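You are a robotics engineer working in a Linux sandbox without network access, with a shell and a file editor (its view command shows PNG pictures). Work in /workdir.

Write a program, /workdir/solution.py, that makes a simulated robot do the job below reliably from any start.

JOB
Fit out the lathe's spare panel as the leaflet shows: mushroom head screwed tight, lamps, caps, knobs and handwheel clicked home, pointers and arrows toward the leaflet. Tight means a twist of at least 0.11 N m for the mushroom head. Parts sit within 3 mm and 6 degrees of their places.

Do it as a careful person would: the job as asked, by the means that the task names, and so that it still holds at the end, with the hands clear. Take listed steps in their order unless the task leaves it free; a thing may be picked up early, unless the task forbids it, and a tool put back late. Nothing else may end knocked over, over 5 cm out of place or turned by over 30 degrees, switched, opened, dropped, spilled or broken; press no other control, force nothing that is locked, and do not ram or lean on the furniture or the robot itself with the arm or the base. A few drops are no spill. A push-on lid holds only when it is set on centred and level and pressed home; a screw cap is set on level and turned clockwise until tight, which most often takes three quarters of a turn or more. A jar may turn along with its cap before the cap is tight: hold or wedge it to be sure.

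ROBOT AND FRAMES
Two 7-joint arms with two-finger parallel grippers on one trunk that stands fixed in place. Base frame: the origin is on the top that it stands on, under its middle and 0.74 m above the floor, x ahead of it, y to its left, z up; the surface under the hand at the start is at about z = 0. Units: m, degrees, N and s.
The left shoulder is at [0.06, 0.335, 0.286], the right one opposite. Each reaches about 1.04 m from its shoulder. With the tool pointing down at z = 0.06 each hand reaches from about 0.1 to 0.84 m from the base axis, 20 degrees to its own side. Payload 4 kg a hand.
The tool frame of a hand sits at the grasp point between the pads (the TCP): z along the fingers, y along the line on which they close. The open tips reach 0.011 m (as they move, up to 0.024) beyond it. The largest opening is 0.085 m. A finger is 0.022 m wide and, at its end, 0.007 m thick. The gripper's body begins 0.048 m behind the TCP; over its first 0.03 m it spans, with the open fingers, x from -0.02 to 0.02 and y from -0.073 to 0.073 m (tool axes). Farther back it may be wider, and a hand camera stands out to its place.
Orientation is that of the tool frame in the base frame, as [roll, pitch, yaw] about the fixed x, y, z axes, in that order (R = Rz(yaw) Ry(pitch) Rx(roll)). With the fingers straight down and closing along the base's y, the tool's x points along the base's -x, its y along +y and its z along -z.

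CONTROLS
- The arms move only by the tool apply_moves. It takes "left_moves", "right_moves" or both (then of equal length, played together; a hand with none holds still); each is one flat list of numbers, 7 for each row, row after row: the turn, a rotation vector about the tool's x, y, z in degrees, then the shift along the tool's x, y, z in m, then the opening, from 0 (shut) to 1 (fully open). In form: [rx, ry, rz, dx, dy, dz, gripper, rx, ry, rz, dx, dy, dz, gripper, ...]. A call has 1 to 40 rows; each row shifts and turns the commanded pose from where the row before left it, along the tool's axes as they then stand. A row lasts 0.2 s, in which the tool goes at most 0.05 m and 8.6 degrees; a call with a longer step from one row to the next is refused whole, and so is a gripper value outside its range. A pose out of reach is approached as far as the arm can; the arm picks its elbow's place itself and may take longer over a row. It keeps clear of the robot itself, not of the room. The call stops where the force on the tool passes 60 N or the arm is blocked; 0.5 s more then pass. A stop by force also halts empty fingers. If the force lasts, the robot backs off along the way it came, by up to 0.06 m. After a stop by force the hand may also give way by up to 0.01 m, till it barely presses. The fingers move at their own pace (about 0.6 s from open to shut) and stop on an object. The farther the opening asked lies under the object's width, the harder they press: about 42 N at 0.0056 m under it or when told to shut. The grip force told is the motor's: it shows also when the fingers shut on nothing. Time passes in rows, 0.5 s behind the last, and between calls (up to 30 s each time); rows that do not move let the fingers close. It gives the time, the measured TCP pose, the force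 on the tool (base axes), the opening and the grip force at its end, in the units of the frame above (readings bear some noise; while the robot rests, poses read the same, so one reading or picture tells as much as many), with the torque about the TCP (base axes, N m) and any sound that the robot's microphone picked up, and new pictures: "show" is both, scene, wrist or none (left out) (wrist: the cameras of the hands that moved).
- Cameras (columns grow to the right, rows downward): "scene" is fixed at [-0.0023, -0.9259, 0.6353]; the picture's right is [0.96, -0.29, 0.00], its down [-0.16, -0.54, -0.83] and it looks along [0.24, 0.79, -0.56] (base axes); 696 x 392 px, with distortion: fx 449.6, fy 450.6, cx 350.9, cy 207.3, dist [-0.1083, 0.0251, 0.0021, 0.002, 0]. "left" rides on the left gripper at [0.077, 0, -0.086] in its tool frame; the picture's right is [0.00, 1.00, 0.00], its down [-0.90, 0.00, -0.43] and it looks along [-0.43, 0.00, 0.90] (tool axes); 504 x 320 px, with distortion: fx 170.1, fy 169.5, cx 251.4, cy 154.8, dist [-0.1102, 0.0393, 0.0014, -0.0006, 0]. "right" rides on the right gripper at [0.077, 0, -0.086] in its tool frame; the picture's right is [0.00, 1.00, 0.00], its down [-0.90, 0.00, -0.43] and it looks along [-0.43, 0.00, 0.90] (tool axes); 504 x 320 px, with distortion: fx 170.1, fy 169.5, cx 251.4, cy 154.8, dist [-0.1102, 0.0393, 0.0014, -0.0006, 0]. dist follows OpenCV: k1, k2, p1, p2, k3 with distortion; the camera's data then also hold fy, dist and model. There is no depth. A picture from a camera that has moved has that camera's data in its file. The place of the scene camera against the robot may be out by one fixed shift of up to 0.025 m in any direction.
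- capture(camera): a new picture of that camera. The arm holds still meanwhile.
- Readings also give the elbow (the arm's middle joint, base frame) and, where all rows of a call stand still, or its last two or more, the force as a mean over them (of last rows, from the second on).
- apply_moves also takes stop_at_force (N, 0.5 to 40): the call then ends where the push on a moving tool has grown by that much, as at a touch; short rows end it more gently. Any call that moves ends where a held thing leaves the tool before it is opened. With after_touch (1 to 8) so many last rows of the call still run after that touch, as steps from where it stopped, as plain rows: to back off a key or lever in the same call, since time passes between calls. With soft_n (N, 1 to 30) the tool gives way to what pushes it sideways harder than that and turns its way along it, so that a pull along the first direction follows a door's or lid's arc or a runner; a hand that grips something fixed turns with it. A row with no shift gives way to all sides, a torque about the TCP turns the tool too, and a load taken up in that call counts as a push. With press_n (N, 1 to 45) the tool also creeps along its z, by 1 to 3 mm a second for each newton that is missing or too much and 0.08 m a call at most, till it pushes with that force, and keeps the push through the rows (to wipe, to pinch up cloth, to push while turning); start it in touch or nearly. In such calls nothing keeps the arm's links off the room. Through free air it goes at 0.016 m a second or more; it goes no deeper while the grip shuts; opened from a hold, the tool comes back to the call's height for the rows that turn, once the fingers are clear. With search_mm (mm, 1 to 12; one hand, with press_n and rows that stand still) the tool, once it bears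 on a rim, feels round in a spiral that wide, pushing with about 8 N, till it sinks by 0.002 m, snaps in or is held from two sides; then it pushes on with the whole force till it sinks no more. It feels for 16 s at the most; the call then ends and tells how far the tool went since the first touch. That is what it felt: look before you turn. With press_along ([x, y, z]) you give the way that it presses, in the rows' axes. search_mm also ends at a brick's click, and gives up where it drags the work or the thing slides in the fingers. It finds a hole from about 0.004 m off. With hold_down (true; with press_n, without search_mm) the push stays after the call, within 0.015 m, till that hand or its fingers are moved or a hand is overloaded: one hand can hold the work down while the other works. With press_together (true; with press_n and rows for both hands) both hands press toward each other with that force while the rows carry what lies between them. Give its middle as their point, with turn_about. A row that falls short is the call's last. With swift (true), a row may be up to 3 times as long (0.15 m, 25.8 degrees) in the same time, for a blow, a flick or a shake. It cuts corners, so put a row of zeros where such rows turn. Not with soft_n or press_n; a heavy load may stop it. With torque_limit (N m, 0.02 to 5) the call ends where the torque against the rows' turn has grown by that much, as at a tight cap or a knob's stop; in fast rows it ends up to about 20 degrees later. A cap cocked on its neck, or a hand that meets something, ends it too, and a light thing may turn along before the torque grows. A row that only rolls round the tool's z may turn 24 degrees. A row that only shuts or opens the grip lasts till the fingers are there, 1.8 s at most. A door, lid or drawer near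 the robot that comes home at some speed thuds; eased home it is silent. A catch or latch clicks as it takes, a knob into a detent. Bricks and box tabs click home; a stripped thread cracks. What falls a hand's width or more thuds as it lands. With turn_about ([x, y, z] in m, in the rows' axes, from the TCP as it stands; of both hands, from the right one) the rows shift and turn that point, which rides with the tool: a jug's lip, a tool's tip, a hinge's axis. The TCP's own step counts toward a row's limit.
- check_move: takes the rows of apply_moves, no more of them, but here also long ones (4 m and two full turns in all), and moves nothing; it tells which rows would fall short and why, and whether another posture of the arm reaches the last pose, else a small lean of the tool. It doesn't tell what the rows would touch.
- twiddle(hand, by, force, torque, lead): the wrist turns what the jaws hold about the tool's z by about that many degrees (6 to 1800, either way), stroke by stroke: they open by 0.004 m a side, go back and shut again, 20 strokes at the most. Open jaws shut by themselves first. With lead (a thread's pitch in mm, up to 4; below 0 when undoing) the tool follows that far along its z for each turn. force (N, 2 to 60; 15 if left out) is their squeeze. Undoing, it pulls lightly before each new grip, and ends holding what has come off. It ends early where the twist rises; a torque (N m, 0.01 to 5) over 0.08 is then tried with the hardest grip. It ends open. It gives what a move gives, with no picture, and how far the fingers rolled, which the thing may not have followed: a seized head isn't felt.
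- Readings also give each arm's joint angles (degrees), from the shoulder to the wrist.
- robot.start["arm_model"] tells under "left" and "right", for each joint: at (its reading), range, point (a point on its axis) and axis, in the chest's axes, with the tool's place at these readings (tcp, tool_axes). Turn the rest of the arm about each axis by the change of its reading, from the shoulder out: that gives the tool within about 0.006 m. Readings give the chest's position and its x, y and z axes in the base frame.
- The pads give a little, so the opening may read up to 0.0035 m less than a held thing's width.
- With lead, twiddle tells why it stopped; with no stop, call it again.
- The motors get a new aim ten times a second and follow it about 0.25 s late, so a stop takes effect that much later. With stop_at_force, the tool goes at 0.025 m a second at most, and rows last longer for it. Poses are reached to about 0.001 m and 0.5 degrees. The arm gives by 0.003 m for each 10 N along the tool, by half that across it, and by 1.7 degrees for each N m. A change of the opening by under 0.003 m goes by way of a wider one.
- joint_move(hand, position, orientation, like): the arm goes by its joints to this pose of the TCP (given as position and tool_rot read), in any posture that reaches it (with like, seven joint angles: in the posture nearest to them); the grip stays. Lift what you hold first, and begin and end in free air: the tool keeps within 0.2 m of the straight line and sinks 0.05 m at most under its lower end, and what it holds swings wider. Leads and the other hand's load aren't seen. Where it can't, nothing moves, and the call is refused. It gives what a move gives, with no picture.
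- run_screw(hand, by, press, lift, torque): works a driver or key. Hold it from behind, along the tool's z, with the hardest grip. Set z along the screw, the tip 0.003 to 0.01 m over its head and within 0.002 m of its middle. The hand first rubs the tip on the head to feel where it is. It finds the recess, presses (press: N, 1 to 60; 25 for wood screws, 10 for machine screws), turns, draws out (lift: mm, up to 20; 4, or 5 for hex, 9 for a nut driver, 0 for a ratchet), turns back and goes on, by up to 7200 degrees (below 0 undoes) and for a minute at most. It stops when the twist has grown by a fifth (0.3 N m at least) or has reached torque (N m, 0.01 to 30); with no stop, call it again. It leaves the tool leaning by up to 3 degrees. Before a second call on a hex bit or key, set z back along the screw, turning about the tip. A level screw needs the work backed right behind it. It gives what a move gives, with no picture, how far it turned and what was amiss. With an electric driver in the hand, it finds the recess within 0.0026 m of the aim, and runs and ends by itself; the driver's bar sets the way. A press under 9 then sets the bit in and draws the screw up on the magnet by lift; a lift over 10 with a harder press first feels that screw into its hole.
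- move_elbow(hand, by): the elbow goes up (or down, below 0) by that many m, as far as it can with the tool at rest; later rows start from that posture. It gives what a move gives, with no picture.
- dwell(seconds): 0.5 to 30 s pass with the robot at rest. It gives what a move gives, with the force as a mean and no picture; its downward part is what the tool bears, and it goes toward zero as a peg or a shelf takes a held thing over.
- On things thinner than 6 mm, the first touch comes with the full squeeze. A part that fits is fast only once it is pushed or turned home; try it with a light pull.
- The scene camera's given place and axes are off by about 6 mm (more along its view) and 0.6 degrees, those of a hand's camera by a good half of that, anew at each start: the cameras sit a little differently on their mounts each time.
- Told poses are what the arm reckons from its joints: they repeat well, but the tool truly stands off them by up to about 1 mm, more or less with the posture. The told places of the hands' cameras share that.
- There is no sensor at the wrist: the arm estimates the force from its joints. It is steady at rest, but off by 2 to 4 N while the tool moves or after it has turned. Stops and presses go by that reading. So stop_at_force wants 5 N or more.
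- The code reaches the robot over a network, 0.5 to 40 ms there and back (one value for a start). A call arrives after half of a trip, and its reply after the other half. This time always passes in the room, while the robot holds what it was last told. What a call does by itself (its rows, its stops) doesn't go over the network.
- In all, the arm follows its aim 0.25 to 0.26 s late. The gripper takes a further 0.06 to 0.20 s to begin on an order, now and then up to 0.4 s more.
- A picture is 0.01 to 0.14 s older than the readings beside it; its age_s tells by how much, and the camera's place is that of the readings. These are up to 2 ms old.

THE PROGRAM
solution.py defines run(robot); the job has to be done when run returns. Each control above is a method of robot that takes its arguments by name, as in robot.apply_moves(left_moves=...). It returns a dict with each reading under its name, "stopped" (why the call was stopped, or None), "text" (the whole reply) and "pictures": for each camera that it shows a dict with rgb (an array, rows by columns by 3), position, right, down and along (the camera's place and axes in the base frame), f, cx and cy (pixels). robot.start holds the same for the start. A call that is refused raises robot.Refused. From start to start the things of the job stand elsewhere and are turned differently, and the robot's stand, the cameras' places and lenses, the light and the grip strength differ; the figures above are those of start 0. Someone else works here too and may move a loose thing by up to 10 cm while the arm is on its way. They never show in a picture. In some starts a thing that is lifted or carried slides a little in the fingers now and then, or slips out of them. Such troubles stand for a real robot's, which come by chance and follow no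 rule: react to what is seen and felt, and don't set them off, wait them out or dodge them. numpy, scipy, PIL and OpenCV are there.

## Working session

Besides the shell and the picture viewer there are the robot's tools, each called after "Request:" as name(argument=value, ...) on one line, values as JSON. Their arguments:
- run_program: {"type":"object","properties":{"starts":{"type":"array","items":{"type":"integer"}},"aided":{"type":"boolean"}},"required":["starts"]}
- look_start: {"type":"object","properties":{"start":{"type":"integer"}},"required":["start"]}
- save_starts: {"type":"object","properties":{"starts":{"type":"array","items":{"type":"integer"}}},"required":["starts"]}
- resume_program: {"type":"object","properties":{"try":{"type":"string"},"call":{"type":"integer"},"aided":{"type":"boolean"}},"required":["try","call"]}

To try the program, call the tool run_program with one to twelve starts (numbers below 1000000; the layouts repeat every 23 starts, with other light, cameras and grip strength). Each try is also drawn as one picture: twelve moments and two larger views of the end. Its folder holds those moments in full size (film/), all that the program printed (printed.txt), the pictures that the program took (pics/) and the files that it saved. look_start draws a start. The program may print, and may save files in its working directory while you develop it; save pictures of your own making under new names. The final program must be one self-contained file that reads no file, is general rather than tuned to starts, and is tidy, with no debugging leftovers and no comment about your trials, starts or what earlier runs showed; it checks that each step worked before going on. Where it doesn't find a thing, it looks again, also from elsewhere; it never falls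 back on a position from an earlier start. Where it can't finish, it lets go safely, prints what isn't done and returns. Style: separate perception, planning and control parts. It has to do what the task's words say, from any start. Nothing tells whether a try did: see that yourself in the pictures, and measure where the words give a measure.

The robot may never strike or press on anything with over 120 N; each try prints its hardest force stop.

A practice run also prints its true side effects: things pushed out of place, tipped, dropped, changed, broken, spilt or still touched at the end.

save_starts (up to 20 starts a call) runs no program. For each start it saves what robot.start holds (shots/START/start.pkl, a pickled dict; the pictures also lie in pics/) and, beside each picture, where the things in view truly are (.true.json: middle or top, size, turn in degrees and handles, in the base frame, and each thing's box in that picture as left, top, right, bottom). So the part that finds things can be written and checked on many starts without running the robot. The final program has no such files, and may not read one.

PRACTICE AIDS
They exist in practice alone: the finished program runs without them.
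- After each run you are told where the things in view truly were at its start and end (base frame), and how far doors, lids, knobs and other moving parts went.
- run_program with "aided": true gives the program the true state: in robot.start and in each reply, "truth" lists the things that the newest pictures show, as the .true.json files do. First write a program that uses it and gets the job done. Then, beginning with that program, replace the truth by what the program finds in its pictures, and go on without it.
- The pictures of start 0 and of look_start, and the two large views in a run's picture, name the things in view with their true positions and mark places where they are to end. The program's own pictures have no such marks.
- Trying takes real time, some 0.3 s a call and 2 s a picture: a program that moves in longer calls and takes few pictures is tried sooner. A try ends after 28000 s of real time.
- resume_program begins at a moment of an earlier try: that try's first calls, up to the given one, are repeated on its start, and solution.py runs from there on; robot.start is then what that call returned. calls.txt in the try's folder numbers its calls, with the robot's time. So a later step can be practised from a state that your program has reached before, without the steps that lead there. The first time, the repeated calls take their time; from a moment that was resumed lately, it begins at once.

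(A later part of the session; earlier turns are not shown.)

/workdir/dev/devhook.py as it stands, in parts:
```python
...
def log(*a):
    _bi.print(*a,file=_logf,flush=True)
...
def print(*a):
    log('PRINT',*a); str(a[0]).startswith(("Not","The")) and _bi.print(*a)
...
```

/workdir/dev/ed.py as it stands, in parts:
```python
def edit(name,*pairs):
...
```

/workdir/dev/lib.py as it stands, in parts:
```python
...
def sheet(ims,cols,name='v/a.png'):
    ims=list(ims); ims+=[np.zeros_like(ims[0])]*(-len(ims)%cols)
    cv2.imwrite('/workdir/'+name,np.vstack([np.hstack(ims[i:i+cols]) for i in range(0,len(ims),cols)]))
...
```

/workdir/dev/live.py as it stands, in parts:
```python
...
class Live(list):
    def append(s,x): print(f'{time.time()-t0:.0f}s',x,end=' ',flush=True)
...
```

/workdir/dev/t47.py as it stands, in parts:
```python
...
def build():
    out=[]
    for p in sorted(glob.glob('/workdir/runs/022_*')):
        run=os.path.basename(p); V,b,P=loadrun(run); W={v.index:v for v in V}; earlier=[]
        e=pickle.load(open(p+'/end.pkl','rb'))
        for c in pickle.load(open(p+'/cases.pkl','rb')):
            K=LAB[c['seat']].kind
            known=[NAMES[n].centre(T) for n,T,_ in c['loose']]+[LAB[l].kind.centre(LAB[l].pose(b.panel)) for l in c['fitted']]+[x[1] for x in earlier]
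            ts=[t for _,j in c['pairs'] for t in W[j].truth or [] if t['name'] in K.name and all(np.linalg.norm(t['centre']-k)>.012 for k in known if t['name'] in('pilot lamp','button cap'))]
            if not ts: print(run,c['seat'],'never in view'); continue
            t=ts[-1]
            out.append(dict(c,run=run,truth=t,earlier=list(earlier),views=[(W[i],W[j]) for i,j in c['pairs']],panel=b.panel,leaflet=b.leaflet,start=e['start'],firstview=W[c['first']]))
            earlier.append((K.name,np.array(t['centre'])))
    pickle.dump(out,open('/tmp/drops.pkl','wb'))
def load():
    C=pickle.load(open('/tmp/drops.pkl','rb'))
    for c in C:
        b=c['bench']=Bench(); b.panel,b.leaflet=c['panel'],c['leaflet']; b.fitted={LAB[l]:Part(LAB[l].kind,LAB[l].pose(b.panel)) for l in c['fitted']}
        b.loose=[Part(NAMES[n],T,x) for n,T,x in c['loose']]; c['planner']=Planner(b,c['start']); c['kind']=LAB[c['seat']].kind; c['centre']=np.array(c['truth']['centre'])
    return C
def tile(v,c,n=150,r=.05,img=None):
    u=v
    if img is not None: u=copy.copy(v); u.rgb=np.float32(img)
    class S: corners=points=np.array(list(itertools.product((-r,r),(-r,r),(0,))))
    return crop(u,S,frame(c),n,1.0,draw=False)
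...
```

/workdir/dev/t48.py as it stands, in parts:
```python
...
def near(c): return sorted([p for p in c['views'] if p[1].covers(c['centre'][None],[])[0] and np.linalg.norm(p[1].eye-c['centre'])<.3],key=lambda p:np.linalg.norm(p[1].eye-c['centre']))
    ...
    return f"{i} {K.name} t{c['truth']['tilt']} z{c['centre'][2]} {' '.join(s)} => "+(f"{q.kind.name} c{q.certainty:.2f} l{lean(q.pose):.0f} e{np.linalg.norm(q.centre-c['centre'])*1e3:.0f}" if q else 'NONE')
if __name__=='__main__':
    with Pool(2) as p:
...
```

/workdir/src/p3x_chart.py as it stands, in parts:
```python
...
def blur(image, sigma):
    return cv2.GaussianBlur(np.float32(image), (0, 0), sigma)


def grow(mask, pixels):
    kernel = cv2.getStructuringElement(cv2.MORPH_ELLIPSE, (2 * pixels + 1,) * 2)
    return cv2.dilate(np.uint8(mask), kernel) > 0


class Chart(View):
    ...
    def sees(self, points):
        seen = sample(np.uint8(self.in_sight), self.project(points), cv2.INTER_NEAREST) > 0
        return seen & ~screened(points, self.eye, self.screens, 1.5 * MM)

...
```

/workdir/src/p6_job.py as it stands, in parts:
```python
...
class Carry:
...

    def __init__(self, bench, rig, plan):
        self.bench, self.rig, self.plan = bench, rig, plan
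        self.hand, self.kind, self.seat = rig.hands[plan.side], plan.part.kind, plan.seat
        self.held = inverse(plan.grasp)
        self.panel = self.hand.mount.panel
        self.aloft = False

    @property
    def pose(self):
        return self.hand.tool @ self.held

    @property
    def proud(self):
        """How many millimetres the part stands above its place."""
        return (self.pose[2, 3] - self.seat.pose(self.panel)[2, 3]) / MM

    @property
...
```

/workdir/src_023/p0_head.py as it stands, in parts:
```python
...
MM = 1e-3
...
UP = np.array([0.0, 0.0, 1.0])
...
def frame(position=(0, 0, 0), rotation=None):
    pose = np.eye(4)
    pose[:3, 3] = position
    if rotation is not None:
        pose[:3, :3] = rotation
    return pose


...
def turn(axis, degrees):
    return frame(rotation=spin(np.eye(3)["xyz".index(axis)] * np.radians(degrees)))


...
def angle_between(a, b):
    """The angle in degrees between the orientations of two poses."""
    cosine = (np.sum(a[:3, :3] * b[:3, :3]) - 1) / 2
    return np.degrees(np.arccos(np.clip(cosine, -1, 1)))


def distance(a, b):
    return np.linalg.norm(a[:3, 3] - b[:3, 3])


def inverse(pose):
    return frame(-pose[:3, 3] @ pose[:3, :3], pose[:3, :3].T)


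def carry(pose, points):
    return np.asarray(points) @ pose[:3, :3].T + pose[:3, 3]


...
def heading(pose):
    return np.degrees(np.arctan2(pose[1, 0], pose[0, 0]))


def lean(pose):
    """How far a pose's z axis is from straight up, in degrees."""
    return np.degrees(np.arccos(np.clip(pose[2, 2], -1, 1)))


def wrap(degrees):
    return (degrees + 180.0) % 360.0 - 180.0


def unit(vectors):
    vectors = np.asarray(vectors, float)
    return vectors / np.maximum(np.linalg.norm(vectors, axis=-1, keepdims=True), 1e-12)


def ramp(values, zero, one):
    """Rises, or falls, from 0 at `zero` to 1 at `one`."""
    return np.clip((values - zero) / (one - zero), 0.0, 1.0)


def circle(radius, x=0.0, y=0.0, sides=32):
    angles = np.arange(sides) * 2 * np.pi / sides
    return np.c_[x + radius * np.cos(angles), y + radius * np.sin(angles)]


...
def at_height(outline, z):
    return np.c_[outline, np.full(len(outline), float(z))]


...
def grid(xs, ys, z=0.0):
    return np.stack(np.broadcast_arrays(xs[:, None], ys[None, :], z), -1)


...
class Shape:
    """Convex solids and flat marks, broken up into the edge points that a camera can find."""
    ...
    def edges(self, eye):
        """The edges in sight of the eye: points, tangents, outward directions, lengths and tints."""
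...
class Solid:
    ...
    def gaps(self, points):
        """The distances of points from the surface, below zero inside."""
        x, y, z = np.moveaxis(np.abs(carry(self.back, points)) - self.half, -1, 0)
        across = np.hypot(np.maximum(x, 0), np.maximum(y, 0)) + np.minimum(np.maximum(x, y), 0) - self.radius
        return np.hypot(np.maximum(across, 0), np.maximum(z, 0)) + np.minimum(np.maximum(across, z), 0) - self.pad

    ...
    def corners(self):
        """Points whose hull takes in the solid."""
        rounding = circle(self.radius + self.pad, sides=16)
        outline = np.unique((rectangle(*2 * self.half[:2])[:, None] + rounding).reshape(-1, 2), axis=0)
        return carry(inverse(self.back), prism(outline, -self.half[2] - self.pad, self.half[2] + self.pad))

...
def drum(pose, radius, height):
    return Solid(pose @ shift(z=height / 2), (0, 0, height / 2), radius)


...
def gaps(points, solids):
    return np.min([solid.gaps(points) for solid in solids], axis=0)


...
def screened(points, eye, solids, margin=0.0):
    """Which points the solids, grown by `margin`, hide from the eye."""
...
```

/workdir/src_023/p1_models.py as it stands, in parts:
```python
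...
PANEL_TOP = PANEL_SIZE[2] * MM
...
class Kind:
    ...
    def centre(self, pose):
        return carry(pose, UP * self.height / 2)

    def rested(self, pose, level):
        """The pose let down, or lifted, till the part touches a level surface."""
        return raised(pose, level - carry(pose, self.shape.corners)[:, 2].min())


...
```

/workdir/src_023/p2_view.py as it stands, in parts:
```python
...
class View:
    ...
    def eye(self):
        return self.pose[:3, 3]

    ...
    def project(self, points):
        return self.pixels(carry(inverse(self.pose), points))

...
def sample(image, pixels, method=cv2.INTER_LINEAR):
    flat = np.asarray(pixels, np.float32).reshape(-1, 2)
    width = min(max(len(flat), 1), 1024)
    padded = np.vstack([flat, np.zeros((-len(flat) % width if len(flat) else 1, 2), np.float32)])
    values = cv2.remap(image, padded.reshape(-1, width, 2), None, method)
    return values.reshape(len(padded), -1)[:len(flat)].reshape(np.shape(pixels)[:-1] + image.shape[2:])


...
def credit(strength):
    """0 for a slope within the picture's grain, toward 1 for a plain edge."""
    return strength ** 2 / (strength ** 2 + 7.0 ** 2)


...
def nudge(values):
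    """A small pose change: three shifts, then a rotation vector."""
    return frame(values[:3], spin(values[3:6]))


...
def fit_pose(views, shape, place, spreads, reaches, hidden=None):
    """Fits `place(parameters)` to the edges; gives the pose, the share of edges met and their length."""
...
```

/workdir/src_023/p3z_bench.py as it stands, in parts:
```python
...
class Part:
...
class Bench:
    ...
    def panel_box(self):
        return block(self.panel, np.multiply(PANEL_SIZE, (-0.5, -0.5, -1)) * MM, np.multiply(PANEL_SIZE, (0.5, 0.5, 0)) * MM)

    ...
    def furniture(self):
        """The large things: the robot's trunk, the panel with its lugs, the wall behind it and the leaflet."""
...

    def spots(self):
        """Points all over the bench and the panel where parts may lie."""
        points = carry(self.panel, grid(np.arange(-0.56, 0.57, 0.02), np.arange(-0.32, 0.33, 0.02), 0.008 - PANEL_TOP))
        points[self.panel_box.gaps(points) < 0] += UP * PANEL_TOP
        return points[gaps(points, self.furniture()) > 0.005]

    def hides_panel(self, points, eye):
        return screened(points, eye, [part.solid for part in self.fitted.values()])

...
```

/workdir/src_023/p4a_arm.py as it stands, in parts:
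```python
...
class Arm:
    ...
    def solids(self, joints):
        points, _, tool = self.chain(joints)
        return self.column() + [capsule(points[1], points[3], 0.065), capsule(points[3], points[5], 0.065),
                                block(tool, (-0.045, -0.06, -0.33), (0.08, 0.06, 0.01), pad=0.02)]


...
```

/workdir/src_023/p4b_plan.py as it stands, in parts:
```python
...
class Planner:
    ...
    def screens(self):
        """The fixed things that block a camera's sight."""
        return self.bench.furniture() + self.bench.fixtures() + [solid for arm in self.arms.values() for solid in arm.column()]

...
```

```bash
cd /workdir && cat > dev/t49.py <<'E'
from dev.t48 import *
def change(a,v,level=PANEL_TOP):
    # warp the earlier picture to the present one
    w=np.eye(2,3,dtype=np.float32)
    A,B=(np.log(blur(x.rgb,.8)+12) for x in (a,v))
    d=B-A; d-=np.median(d[v.open_sky>0],axis=0)
    return d
if __name__=='__main__':
    ims=[]
    for i in (1,4,9,10,13,19,23,29,38,42,48,52):
        c=C[i]
        for a,v in (near(c)*2)[:2]:
            d=change(a,v); ims+=[tile(v,c['centre'],180,.08),tile(v,c['centre'],180,.08,img=(np.abs(d)*500).clip(0,255)**1.54/255**.54)]
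            cv2.putText(ims[-2],f"{i} {distance(a.tool,v.tool)*1e3:.1f} {angle_between(a.tool,v.tool):.2f}",(2,12),0,.42,(0,255,255))
    sheet(ims,8)
E
python -m dev.t49
```

```text
(no output)
```

View /workdir/v/a.png

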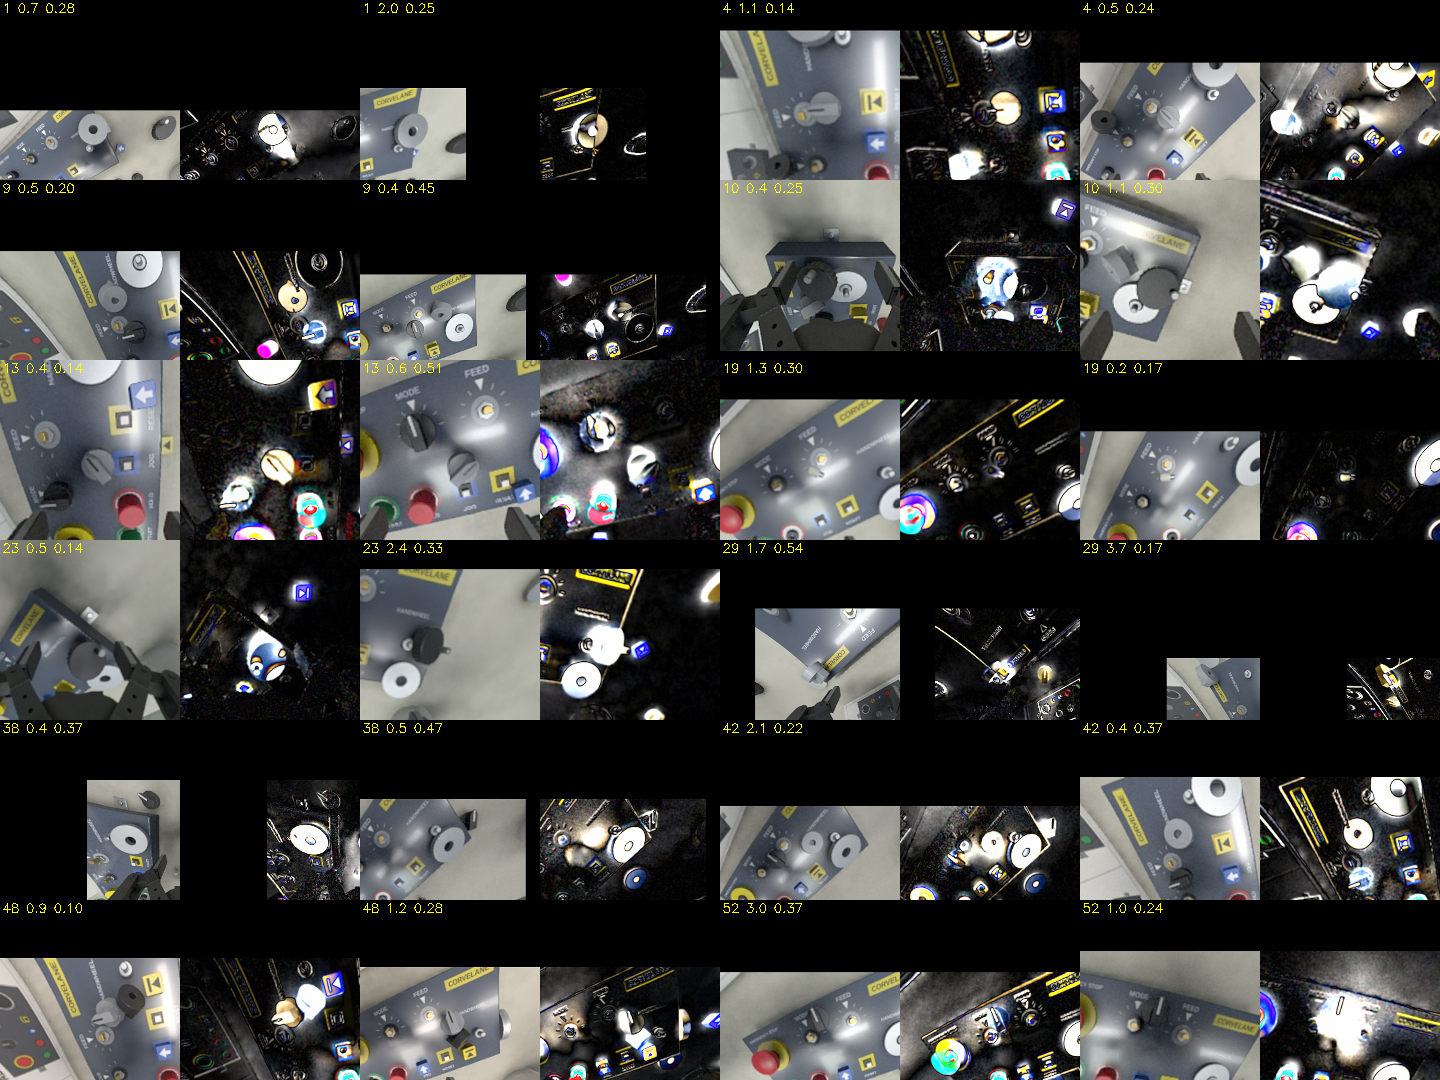

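```bash
cd /workdir && cat > dev/sweep.py <<'E'
from dev.t47 import *

class Tracing(Chart):
    WAYS = 8
    @cached_property
    def atlas(self):
        across, down = self.slopes
        whole = np.linalg.norm(np.dstack(self.slopes), axis=2) + 1e-3
        layers = []
        for x, y in circle(1, sides=2 * self.WAYS)[:self.WAYS]:
            strength = np.linalg.norm(x * across + y * down, axis=2)
            layer = blur(credit(strength) * (strength / whole) ** 8 * ~grow(~self.in_sight, 2), 1.0)
            layers.append(layer - blur(layer, 4))
        return np.vstack(layers)

    def votes(self, shape, pose, offsets):
        points, tangents, _, lengths, _ = shape.edges(carry(inverse(pose), self.eye))
        pixels = self.project(carry(pose, points))
        run = self.project(carry(pose, points + MM * tangents)) - pixels
        way = np.round(np.arctan2(run[:, 0], -run[:, 1]) / np.pi * self.WAYS) % self.WAYS
        pixels[:, 1] += way * len(self.rgb)
        middle = carry(pose, points.mean(0))
        moves = self.project(middle + offsets) - self.project(middle)
        return sample(self.atlas, np.float32(pixels) + np.float32(moves)[:, None]) @ (lengths / MM * np.linalg.norm(run, axis=1))

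@lru_cache(maxsize=None)
def body(kind):
    return Shape([kind.shape.solids[0] / MM], spacing=5) if kind.directed and not kind.square else kind.shape

def leanings(kind):
    for tilt in (0, 14, 28, 45, 62, 90, 130, 160, 180):
        count = max(1, round(np.sin(np.radians(tilt)) * max(kind.radius,.014) / MM))
        for yaw, roll in itertools.product(np.arange(count) * 360 / count, (0, 22, 45, 68) if kind.square else (0,)):
            yield turn("z", yaw) @ turn("y", tilt) @ turn("z", roll)

def choose(charts, spot, screens):
    ring = at_height(circle(0.03, *spot[:2], sides=6), spot[2] + .015)
    good = [c for c in charts if c.sees(ring).mean() > .6 and np.linalg.norm(c.eye - spot) < .33]
    return sorted(good, key=lambda c: np.linalg.norm(c.eye - spot))[:5]

def stage1(charts, kind, spot, solids):
    steps = np.arange(-0.025, 0.025, 0.0025)
    offsets = np.vstack([grid(steps, steps, z).reshape(-1, 3) for z in (0, .0035, .007, .0105)])
    out = []
    for rest in leanings(kind):
        pose = kind.rested(frame(spot - kind.centre(rest)) @ rest, spot[2])
        score = sum(c.votes(body(kind), pose, offsets) for c in charts) / np.sqrt(len(charts)) * (1 - 10 * offsets[:, 2])
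        k = np.argmax(score)
        out.append((score[k], frame(offsets[k]) @ pose, charts))
    return out

def refine(charts, kind, shape, guess, reaches):
    middle = frame(kind.centre(guess))
    return fit_pose(charts, shape, lambda v: middle @ nudge(v) @ inverse(middle) @ guess, [1.5 * MM] * 3 + [0.08] * 3, reaches)

def stage2(charts, kind, guess):
    pose = refine(charts, kind, body(kind), guess, (4, 2.5))[0]
    if kind.directed:
        pose = max((pose @ turn("z", roll) for roll in range(0, 360, 90 if kind.square else 10)), key=lambda p: sum(c.votes(kind.shape, p, np.zeros((1, 3))) for c in charts))
    return refine(charts, kind, kind.shape, pose, (2.5, 1.5))

C = load()
def prep(c):
    b = c['bench']; S = c['planner'].screens()
    return [Tracing(v, b, S, PANEL_TOP) for v in [c['firstview']] + [v for a, v in c['views']]], S
def one(i):
    t = time.time(); c = C[i]; K = c['kind']; charts, S = prep(c); rng = np.random.default_rng(i)
    level = PANEL_TOP if c['centre'][2] > .045 else 0
    spot = np.r_[c['centre'][:2] + rng.uniform(-.02, .02, 2), level]
    ch = choose(charts, spot, S)
    if len(ch) < 2: return f"{i} too few views"
    cand = sorted(stage1(ch, K, spot, S), key=lambda r: -r[0])[:8]; t1 = time.time() - t
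    R = [(stage2(ch, K, p), s) for s, p, _ in cand]; (pose, share, length), s = max(R, key=lambda r: r[0][1])
    return f"{i} {K.name} t{c['truth']['tilt']} z{c['centre'][2]} n{len(ch)} s{cand[0][0]:.0f}/{s:.0f} share{share:.2f} len{length:.0f} l{lean(pose):.0f} e{np.linalg.norm(K.centre(pose)-c['centre'])*1e3:.0f} {t1:.1f}+{time.time()-t-t1:.1f}s"
if __name__ == '__main__':
    from multiprocessing import Pool
    cv2.setNumThreads(1)
    with Pool(2) as p:
        for l in p.imap(one, range(len(C))): print(l, flush=True)
E
time OMP_NUM_THREADS=1 OPENBLAS_NUM_THREADS=1 timeout 570 python -m dev.sweep
```

```text
0 stop collar t180 z0.005 n5 s210/210 share0.68 len1429 l1 e1 6.1+0.8s
1 scale ring t12 z0.056 n5 s220/150 share0.62 len1605 l13 e1 5.7+0.4s
2 mushroom head t0 z0.059 n5 s104/104 share0.67 len858 l0 e0 4.0+0.7s
3 mode knob t130 z0.058 n5 s45/45 share0.44 len1160 l130 e1 2.6+2.1s
4 feed knob t0 z0.058 n5 s56/41 share0.62 len1355 l1 e1 2.8+1.8s
5 handwheel t0 z0.015 n4 s92/92 share0.68 len1034 l1 e1 2.4+1.8s
6 mushroom head t180 z0.014 n4 s82/81 share0.55 len740 l170 e1 3.5+0.6s
7 red button cap t0 z0.015 n5 s90/78 share0.77 len560 l1 e1 3.5+0.7s
8 mode knob t0 z0.058 n5 s54/35 share0.65 len1488 l0 e1 2.8+1.8s
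9 feed knob t130 z0.058 n5 s55/55 share0.68 len1046 l129 e0 2.9+1.9s
10 handwheel t18 z0.067 n5 s61/56 share0.46 len1774 l19 e1 3.3+2.2s
11 jog key cap t0 z0.053 n5 s80/65 share0.70 len1193 l3 e0 9.4+0.8s
12 reset key cap t0 z0.008 n5 s92/60 share0.75 len1156 l7 e1 9.0+0.7s
13 feed knob t0 z0.058 n5 s58/58 share0.66 len1602 l1 e1 2.9+2.0s
14 handwheel t90 z0.024 n3 s56/48 share0.60 len569 l90 e1 1.7+1.3s
15 stop collar t0 z0.005 n3 s209/95 share0.85 len861 l0 e1 4.2+0.4s
16 mushroom head t0 z0.014 n5 s88/76 share0.69 len663 l1 e1 5.0+1.0s
17 mode knob t0 z0.058 n5 s61/55 share0.70 len1422 l0 e1 2.8+1.9s
18 scale ring t0 z0.05 n5 s258/136 share0.71 len1076 l179 e1 7.2+0.9s
19 pilot lamp t90 z0.051 n5 s33/29 share0.54 len466 l52 e1 3.8+0.6s
20 green button cap t0 z0.06 n5 s83/51 share0.60 len745 l2 e1 3.7+0.8s
21 mode knob t90 z0.062 n5 s30/21 share0.36 len924 l88 e1 3.3+2.4s
22 feed knob t130 z0.013 n2 s53/53 share0.53 len450 l129 e1 1.6+0.8s
23 handwheel t31 z0.07 n5 s63/51 share0.48 len1508 l31 e1 2.8+1.7s
24 pilot lamp t90 z0.051 n5 s45/45 share0.67 len420 l85 e1 3.9+0.9s
25 reset key cap t0 z0.008 n5 s100/48 share0.73 len1435 l3 e1 9.5+0.6s
26 handwheel t0 z0.015 n5 s122/122 share0.61 len1527 l2 e1 3.6+2.1s
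27 scale ring t180 z0.005 n3 s166/166 share0.75 len747 l1 e0 3.7+0.5s
28 mode knob t89 z0.017 n5 s44/44 share0.42 len776 l88 e3 2.8+2.2s
29 feed knob t90 z0.062 n5 s39/39 share0.52 len1122 l90 e1 3.0+1.9s
30 handwheel t90 z0.024 n5 s76/65 share0.40 len1133 l86 e2 3.3+2.4s
31 mushroom head t60 z0.018 n2 s52/43 share0.79 len296 l60 e0 2.4+0.3s
32 mode knob t0 z0.058 n5 s59/59 share0.67 len1428 l1 e0 2.9+1.5s
33 feed knob t0 z0.058 n5 s56/42 share0.61 len1479 l1 e1 2.7+1.6s
34 scale ring t0 z0.05 n2 s210/210 share0.83 len710 l1 e1 2.7+0.3s
35 mushroom head t0 z0.014 n5 s75/66 share0.83 len685 l1 e0 3.5+0.4s
36 mode knob t0 z0.058 n5 s38/34 share0.65 len1481 l1 e1 2.4+1.7s
37 feed knob t0 z0.058 n5 s61/61 share0.69 len1546 l1 e1 2.5+1.5s
38 scale ring t12 z0.056 n5 s227/193 share0.65 len1805 l13 e1 5.2+0.7s
39 too few views
40 pilot lamp t180 z0.011 n5 s28/26 share0.61 len282 l171 e0 3.2+0.6s
41 mode knob t0 z0.058 n5 s49/35 share0.59 len1426 l1 e1 2.6+1.7s
42 feed knob t180 z0.058 n5 s73/73 share0.52 len1079 l179 e1 2.6+1.6s
43 handwheel t0 z0.015 n5 s97/97 share0.65 len1377 l3 e1 2.6+2.3s
44 scale ring t0 z0.05 n5 s263/263 share0.63 len1552 l1 e0 6.2+0.5s
45 pilot lamp t90 z0.006 n4 s24/24 share0.57 len298 l64 e2 2.6+0.6s
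46 reset key cap t0 z0.053 n5 s97/74 share0.84 len1450 l1 e0 9.4+0.7s
47 mode knob t130 z0.058 n5 s44/35 share0.54 len959 l128 e1 3.0+2.1s
48 feed knob t27 z0.064 n5 s71/63 share0.68 len1632 l27 e1 3.0+1.8s
49 too few views
50 pilot lamp t90 z0.006 n5 s32/32 share0.44 len552 l63 e1 3.4+0.7s
51 reset key cap t90 z0.011 n5 s48/38 share0.53 len509 l85 e3 9.9+0.8s
52 mode knob t0 z0.058 n5 s23/23 share0.46 len1477 l1 e1 2.9+1.9s
53 feed knob t90 z0.017 n5 s31/28 share0.48 len823 l91 e1 2.9+1.9s
54 too few views
real	2m20.863s
user	4m27.413s
sys	0m6.215s
```

```bash
cd /workdir && cat > dev/sweep2.py <<'E'
from dev.sweep import *
def whole(i):
    t=time.time(); c = C[i]; K = c['kind']; charts, S = prep(c); b=c['bench']; out=[]
    spots=carry(b.panel, grid(np.arange(-.125,.13,.05), np.arange(-.075,.08,.05))).reshape(-1,3); spots[:,2]=PANEL_TOP
    for spot in spots:
        ch = choose(charts, spot, S)
        if len(ch) < 3: continue
        for s,p,_ in sorted(stage1(ch, K, spot, S), key=lambda r: -r[0])[:5]:
            pose,share,length=stage2(ch,K,p)
            out.append(dict(s=s,pose=pose,share=share,length=length,charts=[charts.index(x) for x in ch]))
    pickle.dump(out,open(f'/tmp/whole{i}.pkl','wb')); return i,round(time.time()-t)
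if __name__ == '__main__':
    from multiprocessing import Pool
    cv2.setNumThreads(1)
    with Pool(2) as p:
        for l in p.imap_unordered(whole,[3,21,52,29,10,23,1,20,2,51,24,42,47,41,30,53,28,0]): print(l, flush=True)
E
time OMP_NUM_THREADS=1 OPENBLAS_NUM_THREADS=1 python -m dev.sweep2
```

```text
(3, 37)
(21, 55)
(52, 52)
(29, 43)
(10, 62)
(23, 56)
(20, 36)
(2, 59)
(1, 99)
(24, 38)
(42, 51)
(51, 141)
(47, 52)
(30, 32)
(41, 52)
(53, 48)
(28, 50)
(0, 73)
real	9m7.553s
user	17m2.888s
sys	0m4.495s
```

```bash
cd /workdir && cat > dev/sweep3.py <<'E'
from dev.sweep import *
for i in [3,21,52,29,10,23,1,20,2,51,24,42,47,41,30,53,28,0]:
    c=C[i]; K=c['kind']; R=pickle.load(open(f'/tmp/whole{i}.pkl','rb')); b=c['bench']; charts,S=prep(c)
    T,F=[],[]
    for r in R:
        p=Part(K,r['pose']); ch=[charts[k] for k in r['charts']]
        if any(np.linalg.norm(p.centre-e)<NAMES[n].radius+K.radius-.005 for n,e in c['earlier']) and np.linalg.norm(p.centre-c['centre'])>.005: continue
        r['pen']=gaps(carry(p.pose,K.shape.points),S).min()*1e3; r['cg']=gaps(p.centre,S)*1e3
        r['v']=sum(x.votes(K.shape,p.pose,np.zeros((1,3)))[0] for x in ch)/max(r['length'],1)
        d=np.linalg.norm(p.centre-c['centre']); r['at']=(carry(inverse(b.panel),p.centre)*1e3).round().astype(int).tolist()
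        (T if d<.004 else F if d>K.radius*1.5 else []).append(r)
    f=lambda r:f"sh{r['share']:.2f} v{r['v']:.3f} L{r['length']/len(r['charts']):.0f}x{len(r['charts'])} pen{r['pen']:.0f} cg{r['cg']:.0f} l{lean(r['pose']):.0f}"
    print(i,K.name,c['truth']['tilt'],'TRUE',*[f(r) for r in sorted(T,key=lambda r:-r['share'])[:1]])
    for r in sorted(F,key=lambda r:-r['share'])[:1]+sorted([r for r in F if r['pen']>-2.5 and r['cg']>3],key=lambda r:-r['share'])[:2]: print('      ',f(r),r['at'])
E
python -m dev.sweep3
```

```text
3 mode knob 130 TRUE sh0.44 v0.179 L233x5 pen-3 cg12 l130
       sh0.25 v0.053 L186x4 pen-10 cg-9 l72 [-106, -43, 17]
       sh0.20 v0.045 L209x3 pen-2 cg15 l99 [97, 84, 15]
       sh0.19 v0.090 L183x3 pen0 cg21 l61 [96, 84, 21]
21 mode knob 90 TRUE sh0.25 v0.079 L176x5 pen-4 cg14 l100
       sh0.24 v0.057 L274x4 pen-7 cg-2 l21 [37, -48, 16]
       sh0.19 v0.045 L226x4 pen-1 cg15 l14 [87, 77, 15]
       sh0.19 v0.054 L171x4 pen-0 cg17 l90 [98, 60, 17]
52 mode knob 0 TRUE sh0.46 v0.153 L294x5 pen-0 cg13 l1
       sh0.40 v2.121 L7x3 pen-11 cg-11 l96 [-109, 38, 25]
       sh0.25 v0.071 L177x4 pen2 cg19 l96 [101, 82, 19]
       sh0.25 v0.083 L175x3 pen6 cg23 l94 [101, 83, 23]
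29 feed knob 90 TRUE sh0.39 v0.137 L224x5 pen-0 cg17 l92
       sh0.65 v2.902 L6x3 pen-13 cg-6 l162 [-115, 38, 20]
       sh0.30 v0.053 L210x5 pen-2 cg10 l86 [53, 48, 17]
       sh0.28 v0.058 L267x5 pen10 cg31 l64 [94, 57, 31]
10 handwheel 18 TRUE sh0.46 v0.279 L354x5 pen-0 cg17 l19
       sh0.28 v0.076 L243x3 pen-5 cg12 l71 [-94, 51, 26]
       sh0.24 v0.085 L175x3 pen0 cg23 l88 [-108, -83, 24]
       sh0.24 v0.036 L247x4 pen2 cg29 l50 [108, 51, 29]
23 handwheel 31 TRUE sh0.48 v0.261 L302x5 pen0 cg17 l31
       sh0.33 v0.124 L79x3 pen-8 cg-4 l166 [-105, 39, 16]
       sh0.33 v0.112 L184x4 pen-2 cg22 l89 [85, 76, 22]
       sh0.25 v0.067 L252x4 pen-1 cg25 l43 [68, 75, 25]
1 scale ring 12 TRUE sh0.62 v0.374 L320x5 pen-4 cg11 l12
       sh0.35 v0.096 L182x5 pen3 cg32 l91 [-85, -82, 32]
       sh0.35 v0.096 L182x5 pen3 cg32 l91 [-85, -82, 32]
       sh0.35 v0.148 L197x4 pen0 cg26 l59 [-139, -25, 26]
20 green button cap 0 TRUE sh0.60 v0.255 L140x5 pen0 cg15 l2
       sh0.43 v0.118 L118x5 pen-7 cg-0 l17 [-57, -46, 11]
       sh0.25 v0.044 L207x5 pen-1 cg5 l167 [-59, -47, 16]
       sh0.25 v0.047 L206x5 pen-2 cg5 l165 [-59, -46, 16]
2 mushroom head 0 TRUE sh0.66 v0.291 L172x5 pen-0 cg14 l0
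       sh0.46 v0.126 L210x5 pen-12 cg-4 l166 [-57, -44, 4]
       sh0.14 v0.049 L176x5 pen5 cg20 l62 [-99, 87, 20]
       sh0.12 v0.043 L158x5 pen3 cg20 l39 [-73, 97, 15]
51 reset key cap 90 TRUE
       sh0.34 v0.116 L172x3 pen1 cg14 l46 [99, 62, 14]
       sh0.34 v0.116 L172x3 pen1 cg14 l46 [99, 62, 14]
       sh0.30 v0.101 L154x3 pen-2 cg11 l66 [100, 62, 11]
24 pilot lamp 90 TRUE sh0.68 v0.252 L95x5 pen0 cg7 l85
       sh0.99 v12.720 L2x5 pen-6 cg-3 l17 [-114, -48, 15]
       sh0.39 v0.070 L101x5 pen-1 cg5 l82 [40, -53, 15]
       sh0.39 v0.057 L76x5 pen-2 cg7 l41 [-62, -61, 10]
42 feed knob 180 TRUE sh0.53 v0.230 L212x5 pen0 cg13 l179
       sh0.48 v0.085 L93x5 pen-12 cg-5 l169 [-56, -45, 5]
       sh0.32 v0.072 L210x5 pen3 cg24 l65 [85, 76, 24]
       sh0.29 v0.050 L323x5 pen0 cg14 l35 [-97, -52, 23]
47 mode knob 130 TRUE sh0.54 v0.235 L192x5 pen-3 cg12 l128
       sh0.29 v0.090 L80x5 pen-12 cg-1 l89 [-99, 50, 21]
       sh0.26 v0.042 L210x4 pen0 cg21 l62 [107, 66, 21]
       sh0.24 v0.061 L210x4 pen-0 cg17 l88 [107, 45, 17]
41 mode knob 0 TRUE sh0.59 v0.199 L285x5 pen1 cg14 l1
       sh0.28 v0.089 L164x5 pen-6 cg3 l129 [-113, -57, 13]
       sh0.22 v0.053 L251x5 pen-1 cg16 l91 [100, 41, 16]
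       sh0.20 v0.073 L208x5 pen3 cg24 l63 [99, 75, 24]
30 handwheel 90 TRUE
       sh0.38 v0.310 L47x3 pen-10 cg-8 l17 [-102, 32, 22]
       sh0.27 v0.067 L171x3 pen7 cg9 l132 [46, 45, 27]
       sh0.24 v0.103 L189x4 pen2 cg30 l55 [144, 25, 30]
53 feed knob 90 TRUE
       sh0.49 v0.101 L100x5 pen-10 cg-6 l176 [-56, -46, 8]
       sh0.38 v0.082 L225x3 pen-1 cg12 l126 [-100, -52, 23]
       sh0.30 v0.032 L237x5 pen-0 cg17 l87 [85, 60, 17]
28 mode knob 89 TRUE
       sh0.39 v0.195 L73x4 pen-10 cg-6 l173 [-58, -44, 8]
       sh0.25 v0.061 L217x5 pen2 cg19 l90 [98, 62, 19]
       sh0.23 v0.091 L177x3 pen-0 cg21 l63 [106, 64, 21]
0 stop collar 180 TRUE
       sh0.27 v0.097 L290x3 pen0 cg28 l70 [86, -95, 26]
       sh0.27 v0.097 L290x3 pen0 cg28 l70 [86, -95, 26]
       sh0.27 v0.094 L303x3 pen-0 cg27 l54 [88, -96, 24]
```

```bash
cd /workdir && cat > src/p3xx_trace.py <<'E'


class Tracing:
    """The contours that a view shows round a spot, sorted by direction, on a level millimetre grid through the spot."""

    HALF, WAYS = 100, 8

    def __init__(self, view, spot):
        self.eye, self.spot = view.eye, spot
        span = np.arange(-self.HALF, self.HALF) * MM
        pixels = view.project(spot + grid(span, span))
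        in_sight = ~grow(sample(view.open_sky, pixels) == 0, 2)
        slopes = np.stack(np.gradient(blur(sample(view.rgb, pixels, cv2.INTER_CUBIC), 0.8), axis=(0, 1)), -1)
        whole = np.linalg.norm(slopes, axis=(2, 3)) + 1e-3
        layers = []
        for way in circle(1, sides=2 * self.WAYS)[:self.WAYS]:
            strength = np.linalg.norm(slopes @ way, axis=2)
            layer = blur(credit(1.2 * strength) * (strength / whole) ** 8 * in_sight, 1.2)
            layers.append(layer - blur(layer, 5))
        self.layers = np.vstack(layers)

    def cast(self, points):
        """Where the lines of sight to some points cross the grid."""
        rays = points - self.eye
        return (self.eye - self.spot + rays * (self.spot[2] - self.eye[2]) / rays[..., 2:])[..., 1::-1] / MM + self.HALF

    def votes(self, shape, pose, offsets=np.zeros((1, 3))):
        """For each offset of the pose: the length of contour that runs along the shape's edges."""
        points, tangents, _, lengths, _ = shape.edges(carry(inverse(pose), self.eye))
        cells = self.cast(carry(pose, points))
        runs = self.cast(carry(pose, points + lengths[:, None] * tangents)) - cells
        cells[:, 1] += np.round(np.arctan2(runs[:, 1], -runs[:, 0]) / np.pi * self.WAYS) % self.WAYS * 2 * self.HALF
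        middle = carry(pose, shape.corners.mean(0))
        moves = self.cast(middle + offsets) - self.cast(middle)
        return sample(self.layers, np.float32(cells) + np.float32(moves)[:, None]) @ np.linalg.norm(runs, axis=1)


def leanings(kind):
    """Turns from upright that take in, roughly, every way in which a part's body can lie."""
    for tilt in (0, 14, 28, 45, 62, 90, 130, 160, 180):
        count = max(1, round(np.sin(np.radians(tilt)) * max(kind.radius / MM, 14)))
        for yaw, roll in itertools.product(np.arange(count) * 360 / count, (0, 30, 60) if kind.square else (0,)):
            yield turn("z", yaw) @ turn("y", tilt) @ turn("z", roll)


def trace(views, kind, spot, solids):
    """The part within 3 cm of a spot on the bench or panel, however it leans, that the outlines in several views agree on.

    Gives None if there is none, or if too few of the views show the spot.
    """
    def hidden(points, eye):
        return screened(points, eye, solids)

    def refined(shape, guess, reaches):
        middle = frame(kind.centre(guess))
        return fit_pose(views, shape, lambda values: middle @ nudge(values) @ inverse(middle) @ guess,
                        [1.5 * MM] * 3 + [0.08] * 3, reaches, hidden)

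    def votes(*arguments):
        return sum(tracing.votes(*arguments) for tracing in tracings)

    ring = spot + at_height(circle(0.03, sides=6), 0.02)
    views = [view for view in sorted(views, key=lambda view: np.linalg.norm(view.eye - spot))
             if np.linalg.norm(view.eye - spot) < 0.33 and unit(view.eye - spot)[2] > 0.55
             and np.mean(view.sees(ring) & ~hidden(ring, view.eye)) > 0.4][:5]
    if len(views) < 3:
        return None
    tracings = [Tracing(view, spot + 0.015 * UP) for view in views]
    steps = np.arange(-30, 31, 3) * MM
    offsets = np.vstack([grid(steps, steps, rise * MM).reshape(-1, 3) for rise in (0, 3.5, 7, 10.5)])
    guesses, found = [], []
    for rest in leanings(kind):
        pose = kind.rested(frame(spot - kind.centre(rest)) @ rest, spot[2])
        scores = votes(kind.body, pose, offsets) * (1 - 10 * offsets[:, 2])
        guesses.append((scores.max(), frame(offsets[np.argmax(scores)]) @ pose))
    for _, pose in sorted(guesses, key=lambda guess: -guess[0])[:8]:
        pose = refined(kind.body, pose, (4, 2.5))[0]
        rolls = range(0, 360 if kind.directed else 1, 90 if kind.square else 10)
        pose = max((pose @ turn("z", roll) for roll in rolls), key=lambda pose: votes(kind.shape, pose))
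        pose, share, length = refined(kind.shape, pose, (2.5, 1.5))
        if gaps(kind.centre(pose), solids) > 3 * MM and gaps(carry(pose, kind.shape.corners), solids).min() > -6 * MM:
            askew = min(abs(lean(pose) - lean(rest)) for rest in (np.eye(4), *kind.tumbles))
            evidence = (share * length + votes(kind.shape, pose)[0]) / (length + 30) + 0.08 * ramp(askew, 15, 5)
            found.append(Part(kind, pose, 2.5 * evidence))
    return max(found, key=lambda part: part.certainty, default=None)
E
python - <<'E'
from dev.ed import edit
edit('p1',('''    @property
    def squat(self):''','''    @cached_property
    def body(self):
        """Its main solid alone."""
        return Shape([self.shape.solids[0] / MM], spacing=4.0)

    @property
    def squat(self):'''))
edit('p3z',('''    def spots(self):''','''    def hides_panel''','''    def spots(self, spacing=0.02):
        """Points all over the bench and the panel where parts may lie, a little above the surface."""
        xs, ys = (np.arange(-round(extent / spacing), round(extent / spacing) + 1) * spacing for extent in (0.56, 0.32))
        points = carry(self.panel, grid(xs, ys, 0.008 - PANEL_TOP))
        points[self.panel_box.gaps(points) < 0] += UP * PANEL_TOP
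        return points[gaps(points, self.furniture()) > 0.005]

'''))
E
cat > dev/sweep4.py <<'E'
from dev.t47 import *
C=load()
def one(i):
    t=time.time(); c=C[i]; K=c['kind']; b=c['bench']; rng=np.random.default_rng(i)
    S=c['planner'].screens()+[p.solid for p in b.loose if np.linalg.norm(p.centre-c['centre'])>.015]+[drum(frame(e-UP*.012),NAMES[n].radius,.02) for n,e in c['earlier']]
    V=[c['firstview']]+[v for a,v in c['views']]
    P=b.spots(.058)-.008*UP
    k=np.argmin(np.linalg.norm((P-c['centre'])[:,:2],axis=1)+((P[:,2]>.02)!=(c['centre'][2]>.045)))
    p=trace(V,K,P[k],S); t=time.time()-t
    s=f"{i} {K.name} t{c['truth']['tilt']} z{c['centre'][2]} "+(f"c{p.certainty:.2f} l{lean(p.pose):.0f} e{np.linalg.norm(p.centre-c['centre'])*1e3:.0f}"+(f" y{wrap(heading(p.pose)-c['truth']['yaw']):.0f}" if K.directed and c['truth']['tilt']<20 else '') if p else 'None')
    F=[trace(V,K,carry(b.panel,np.r_[q,0]),S) for q in ((.116,.058),(-.116,-.058),(-.058,-.058))]
    return s+f" {t:.0f}s | "+' '.join(f'{p.certainty:.2f}' for p in F if p and np.linalg.norm(p.centre-c['centre'])>.02)
if __name__ == '__main__':
    from multiprocessing import Pool
    cv2.setNumThreads(1)
    with Pool(2) as p:
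        for l in p.imap(one, [int(a) for a in sys.argv[1:]] or range(len(C))): print(l, flush=True)
E
ls src; time OMP_NUM_THREADS=1 OPENBLAS_NUM_THREADS=1 timeout 575 python -m dev.sweep4
```

```text
p0_head.py
p1_models.py
p2_view.py
p3_find.py
p3x_chart.py
p3xx_trace.py
p3y_parts.py
p3z_bench.py
p4a_arm.py
p4b_plan.py
p5_control.py
p6_job.py
0 stop collar t180 z0.005 c3.79 l2 e1 3s | 0.57 0.55
1 scale ring t12 z0.056 c2.76 l12 e1 4s | 1.65 1.29 1.12
2 mushroom head t0 z0.059 c2.82 l0 e0 3s | 0.95 0.70 0.63
3 mode knob t130 z0.058 c1.99 l130 e1 3s | 0.91
4 feed knob t0 z0.058 c2.27 l1 e1 y1 3s | 1.34
5 handwheel t0 z0.015 c2.60 l2 e1 y1 3s | 
6 mushroom head t180 z0.014 c2.39 l172 e1 2s | 1.03 0.90 0.71
7 red button cap t0 z0.015 c3.08 l0 e1 2s | 0.99
8 mode knob t0 z0.058 c2.53 l0 e1 y-0 3s | 0.85
9 feed knob t130 z0.058 c2.62 l130 e0 3s | 1.29
10 handwheel t18 z0.067 c2.01 l19 e0 y-2 5s | 1.10 1.06
11 jog key cap t0 z0.053 c2.63 l1 e0 y-0 3s | 1.13
12 reset key cap t0 z0.008 c3.10 l5 e1 y0 3s | 1.62
13 feed knob t0 z0.058 c2.48 l1 e1 y-0 2s | 1.52
14 handwheel t90 z0.024 c2.33 l90 e1 3s | 1.05
15 stop collar t0 z0.005 None 2s | 1.17 0.74 0.64
16 mushroom head t0 z0.014 c3.27 l0 e1 2s | 0.95 0.89 0.74
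17 mode knob t0 z0.058 c2.64 l1 e1 y-1 3s | 0.98 1.00
18 scale ring t0 z0.05 c3.16 l0 e1 3s | 1.32 0.94 0.90
19 pilot lamp t90 z0.051 c2.10 l92 e1 2s | 1.33
20 green button cap t0 z0.06 c2.58 l2 e1 2s | 0.88
21 mode knob t90 z0.062 c1.76 l88 e1 3s | 0.84 0.85
22 feed knob t130 z0.013 c2.08 l129 e1 2s | 1.01 0.95 1.27
23 handwheel t31 z0.07 c2.07 l31 e1 5s | 0.79 0.83 0.62
24 pilot lamp t90 z0.051 c2.41 l87 e1 2s | 1.59
25 reset key cap t0 z0.008 c2.69 l2 e1 y-0 3s | 
26 handwheel t0 z0.015 c2.78 l2 e1 y-6 4s | 1.22 0.95
27 scale ring t180 z0.005 c3.84 l1 e0 2s | 1.39 1.19 1.15
28 mode knob t89 z0.017 c2.17 l88 e2 3s | 1.13
29 feed knob t90 z0.062 c2.05 l90 e1 3s | 
30 handwheel t90 z0.024 c1.98 l87 e2 4s | 0.70
31 mushroom head t60 z0.018 c2.61 l60 e0 1s | 1.22 0.72
32 mode knob t0 z0.058 c2.55 l0 e0 y0 3s | 0.86
33 feed knob t0 z0.058 c1.69 l177 e1 y-159 3s | 
34 scale ring t0 z0.05 c3.54 l1 e1 3s | 1.51 1.01 1.09
35 mushroom head t0 z0.014 None 3s | 1.16 0.83 0.55
36 mode knob t0 z0.058 c2.32 l1 e1 y-1 2s | 0.98
37 feed knob t0 z0.058 c2.45 l1 e1 y0 3s | 
38 scale ring t12 z0.056 c2.82 l13 e1 4s | 1.48 1.19 0.94
39 mushroom head t61 z0.018 None 0s | 0.99 0.68 0.77
40 pilot lamp t180 z0.011 c1.81 l11 e3 2s | 1.66 1.21
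41 mode knob t0 z0.058 c2.26 l0 e1 y-1 3s | 0.87 1.22
42 feed knob t180 z0.058 c2.37 l179 e1 3s | 1.33 1.52
43 handwheel t0 z0.015 c2.68 l2 e0 y2 5s | 0.90
44 scale ring t0 z0.05 c3.29 l0 e1 4s | 1.55 1.22 1.11
45 pilot lamp t90 z0.006 c1.99 l95 e1 2s | 1.34
46 reset key cap t0 z0.053 c3.08 l1 e0 y0 2s | 1.47
47 mode knob t130 z0.058 c2.21 l128 e1 3s | 1.06 0.84
48 feed knob t27 z0.064 None 2s | 1.02 1.01
49 handwheel t90 z0.024 None 0s | 0.97 1.05
50 pilot lamp t90 z0.006 c1.76 l87 e1 2s | 1.38
51 reset key cap t90 z0.011 c2.21 l88 e1 2s | 0.77
52 mode knob t0 z0.058 c1.83 l1 e1 y-1 2s | 0.90 0.88
53 feed knob t90 z0.017 c1.93 l92 e1 3s | 1.14 1.14
54 handwheel t90 z0.024 None 0s | 1.02 1.06
real	4m51.264s
user	9m23.955s
sys	0m5.347s
```

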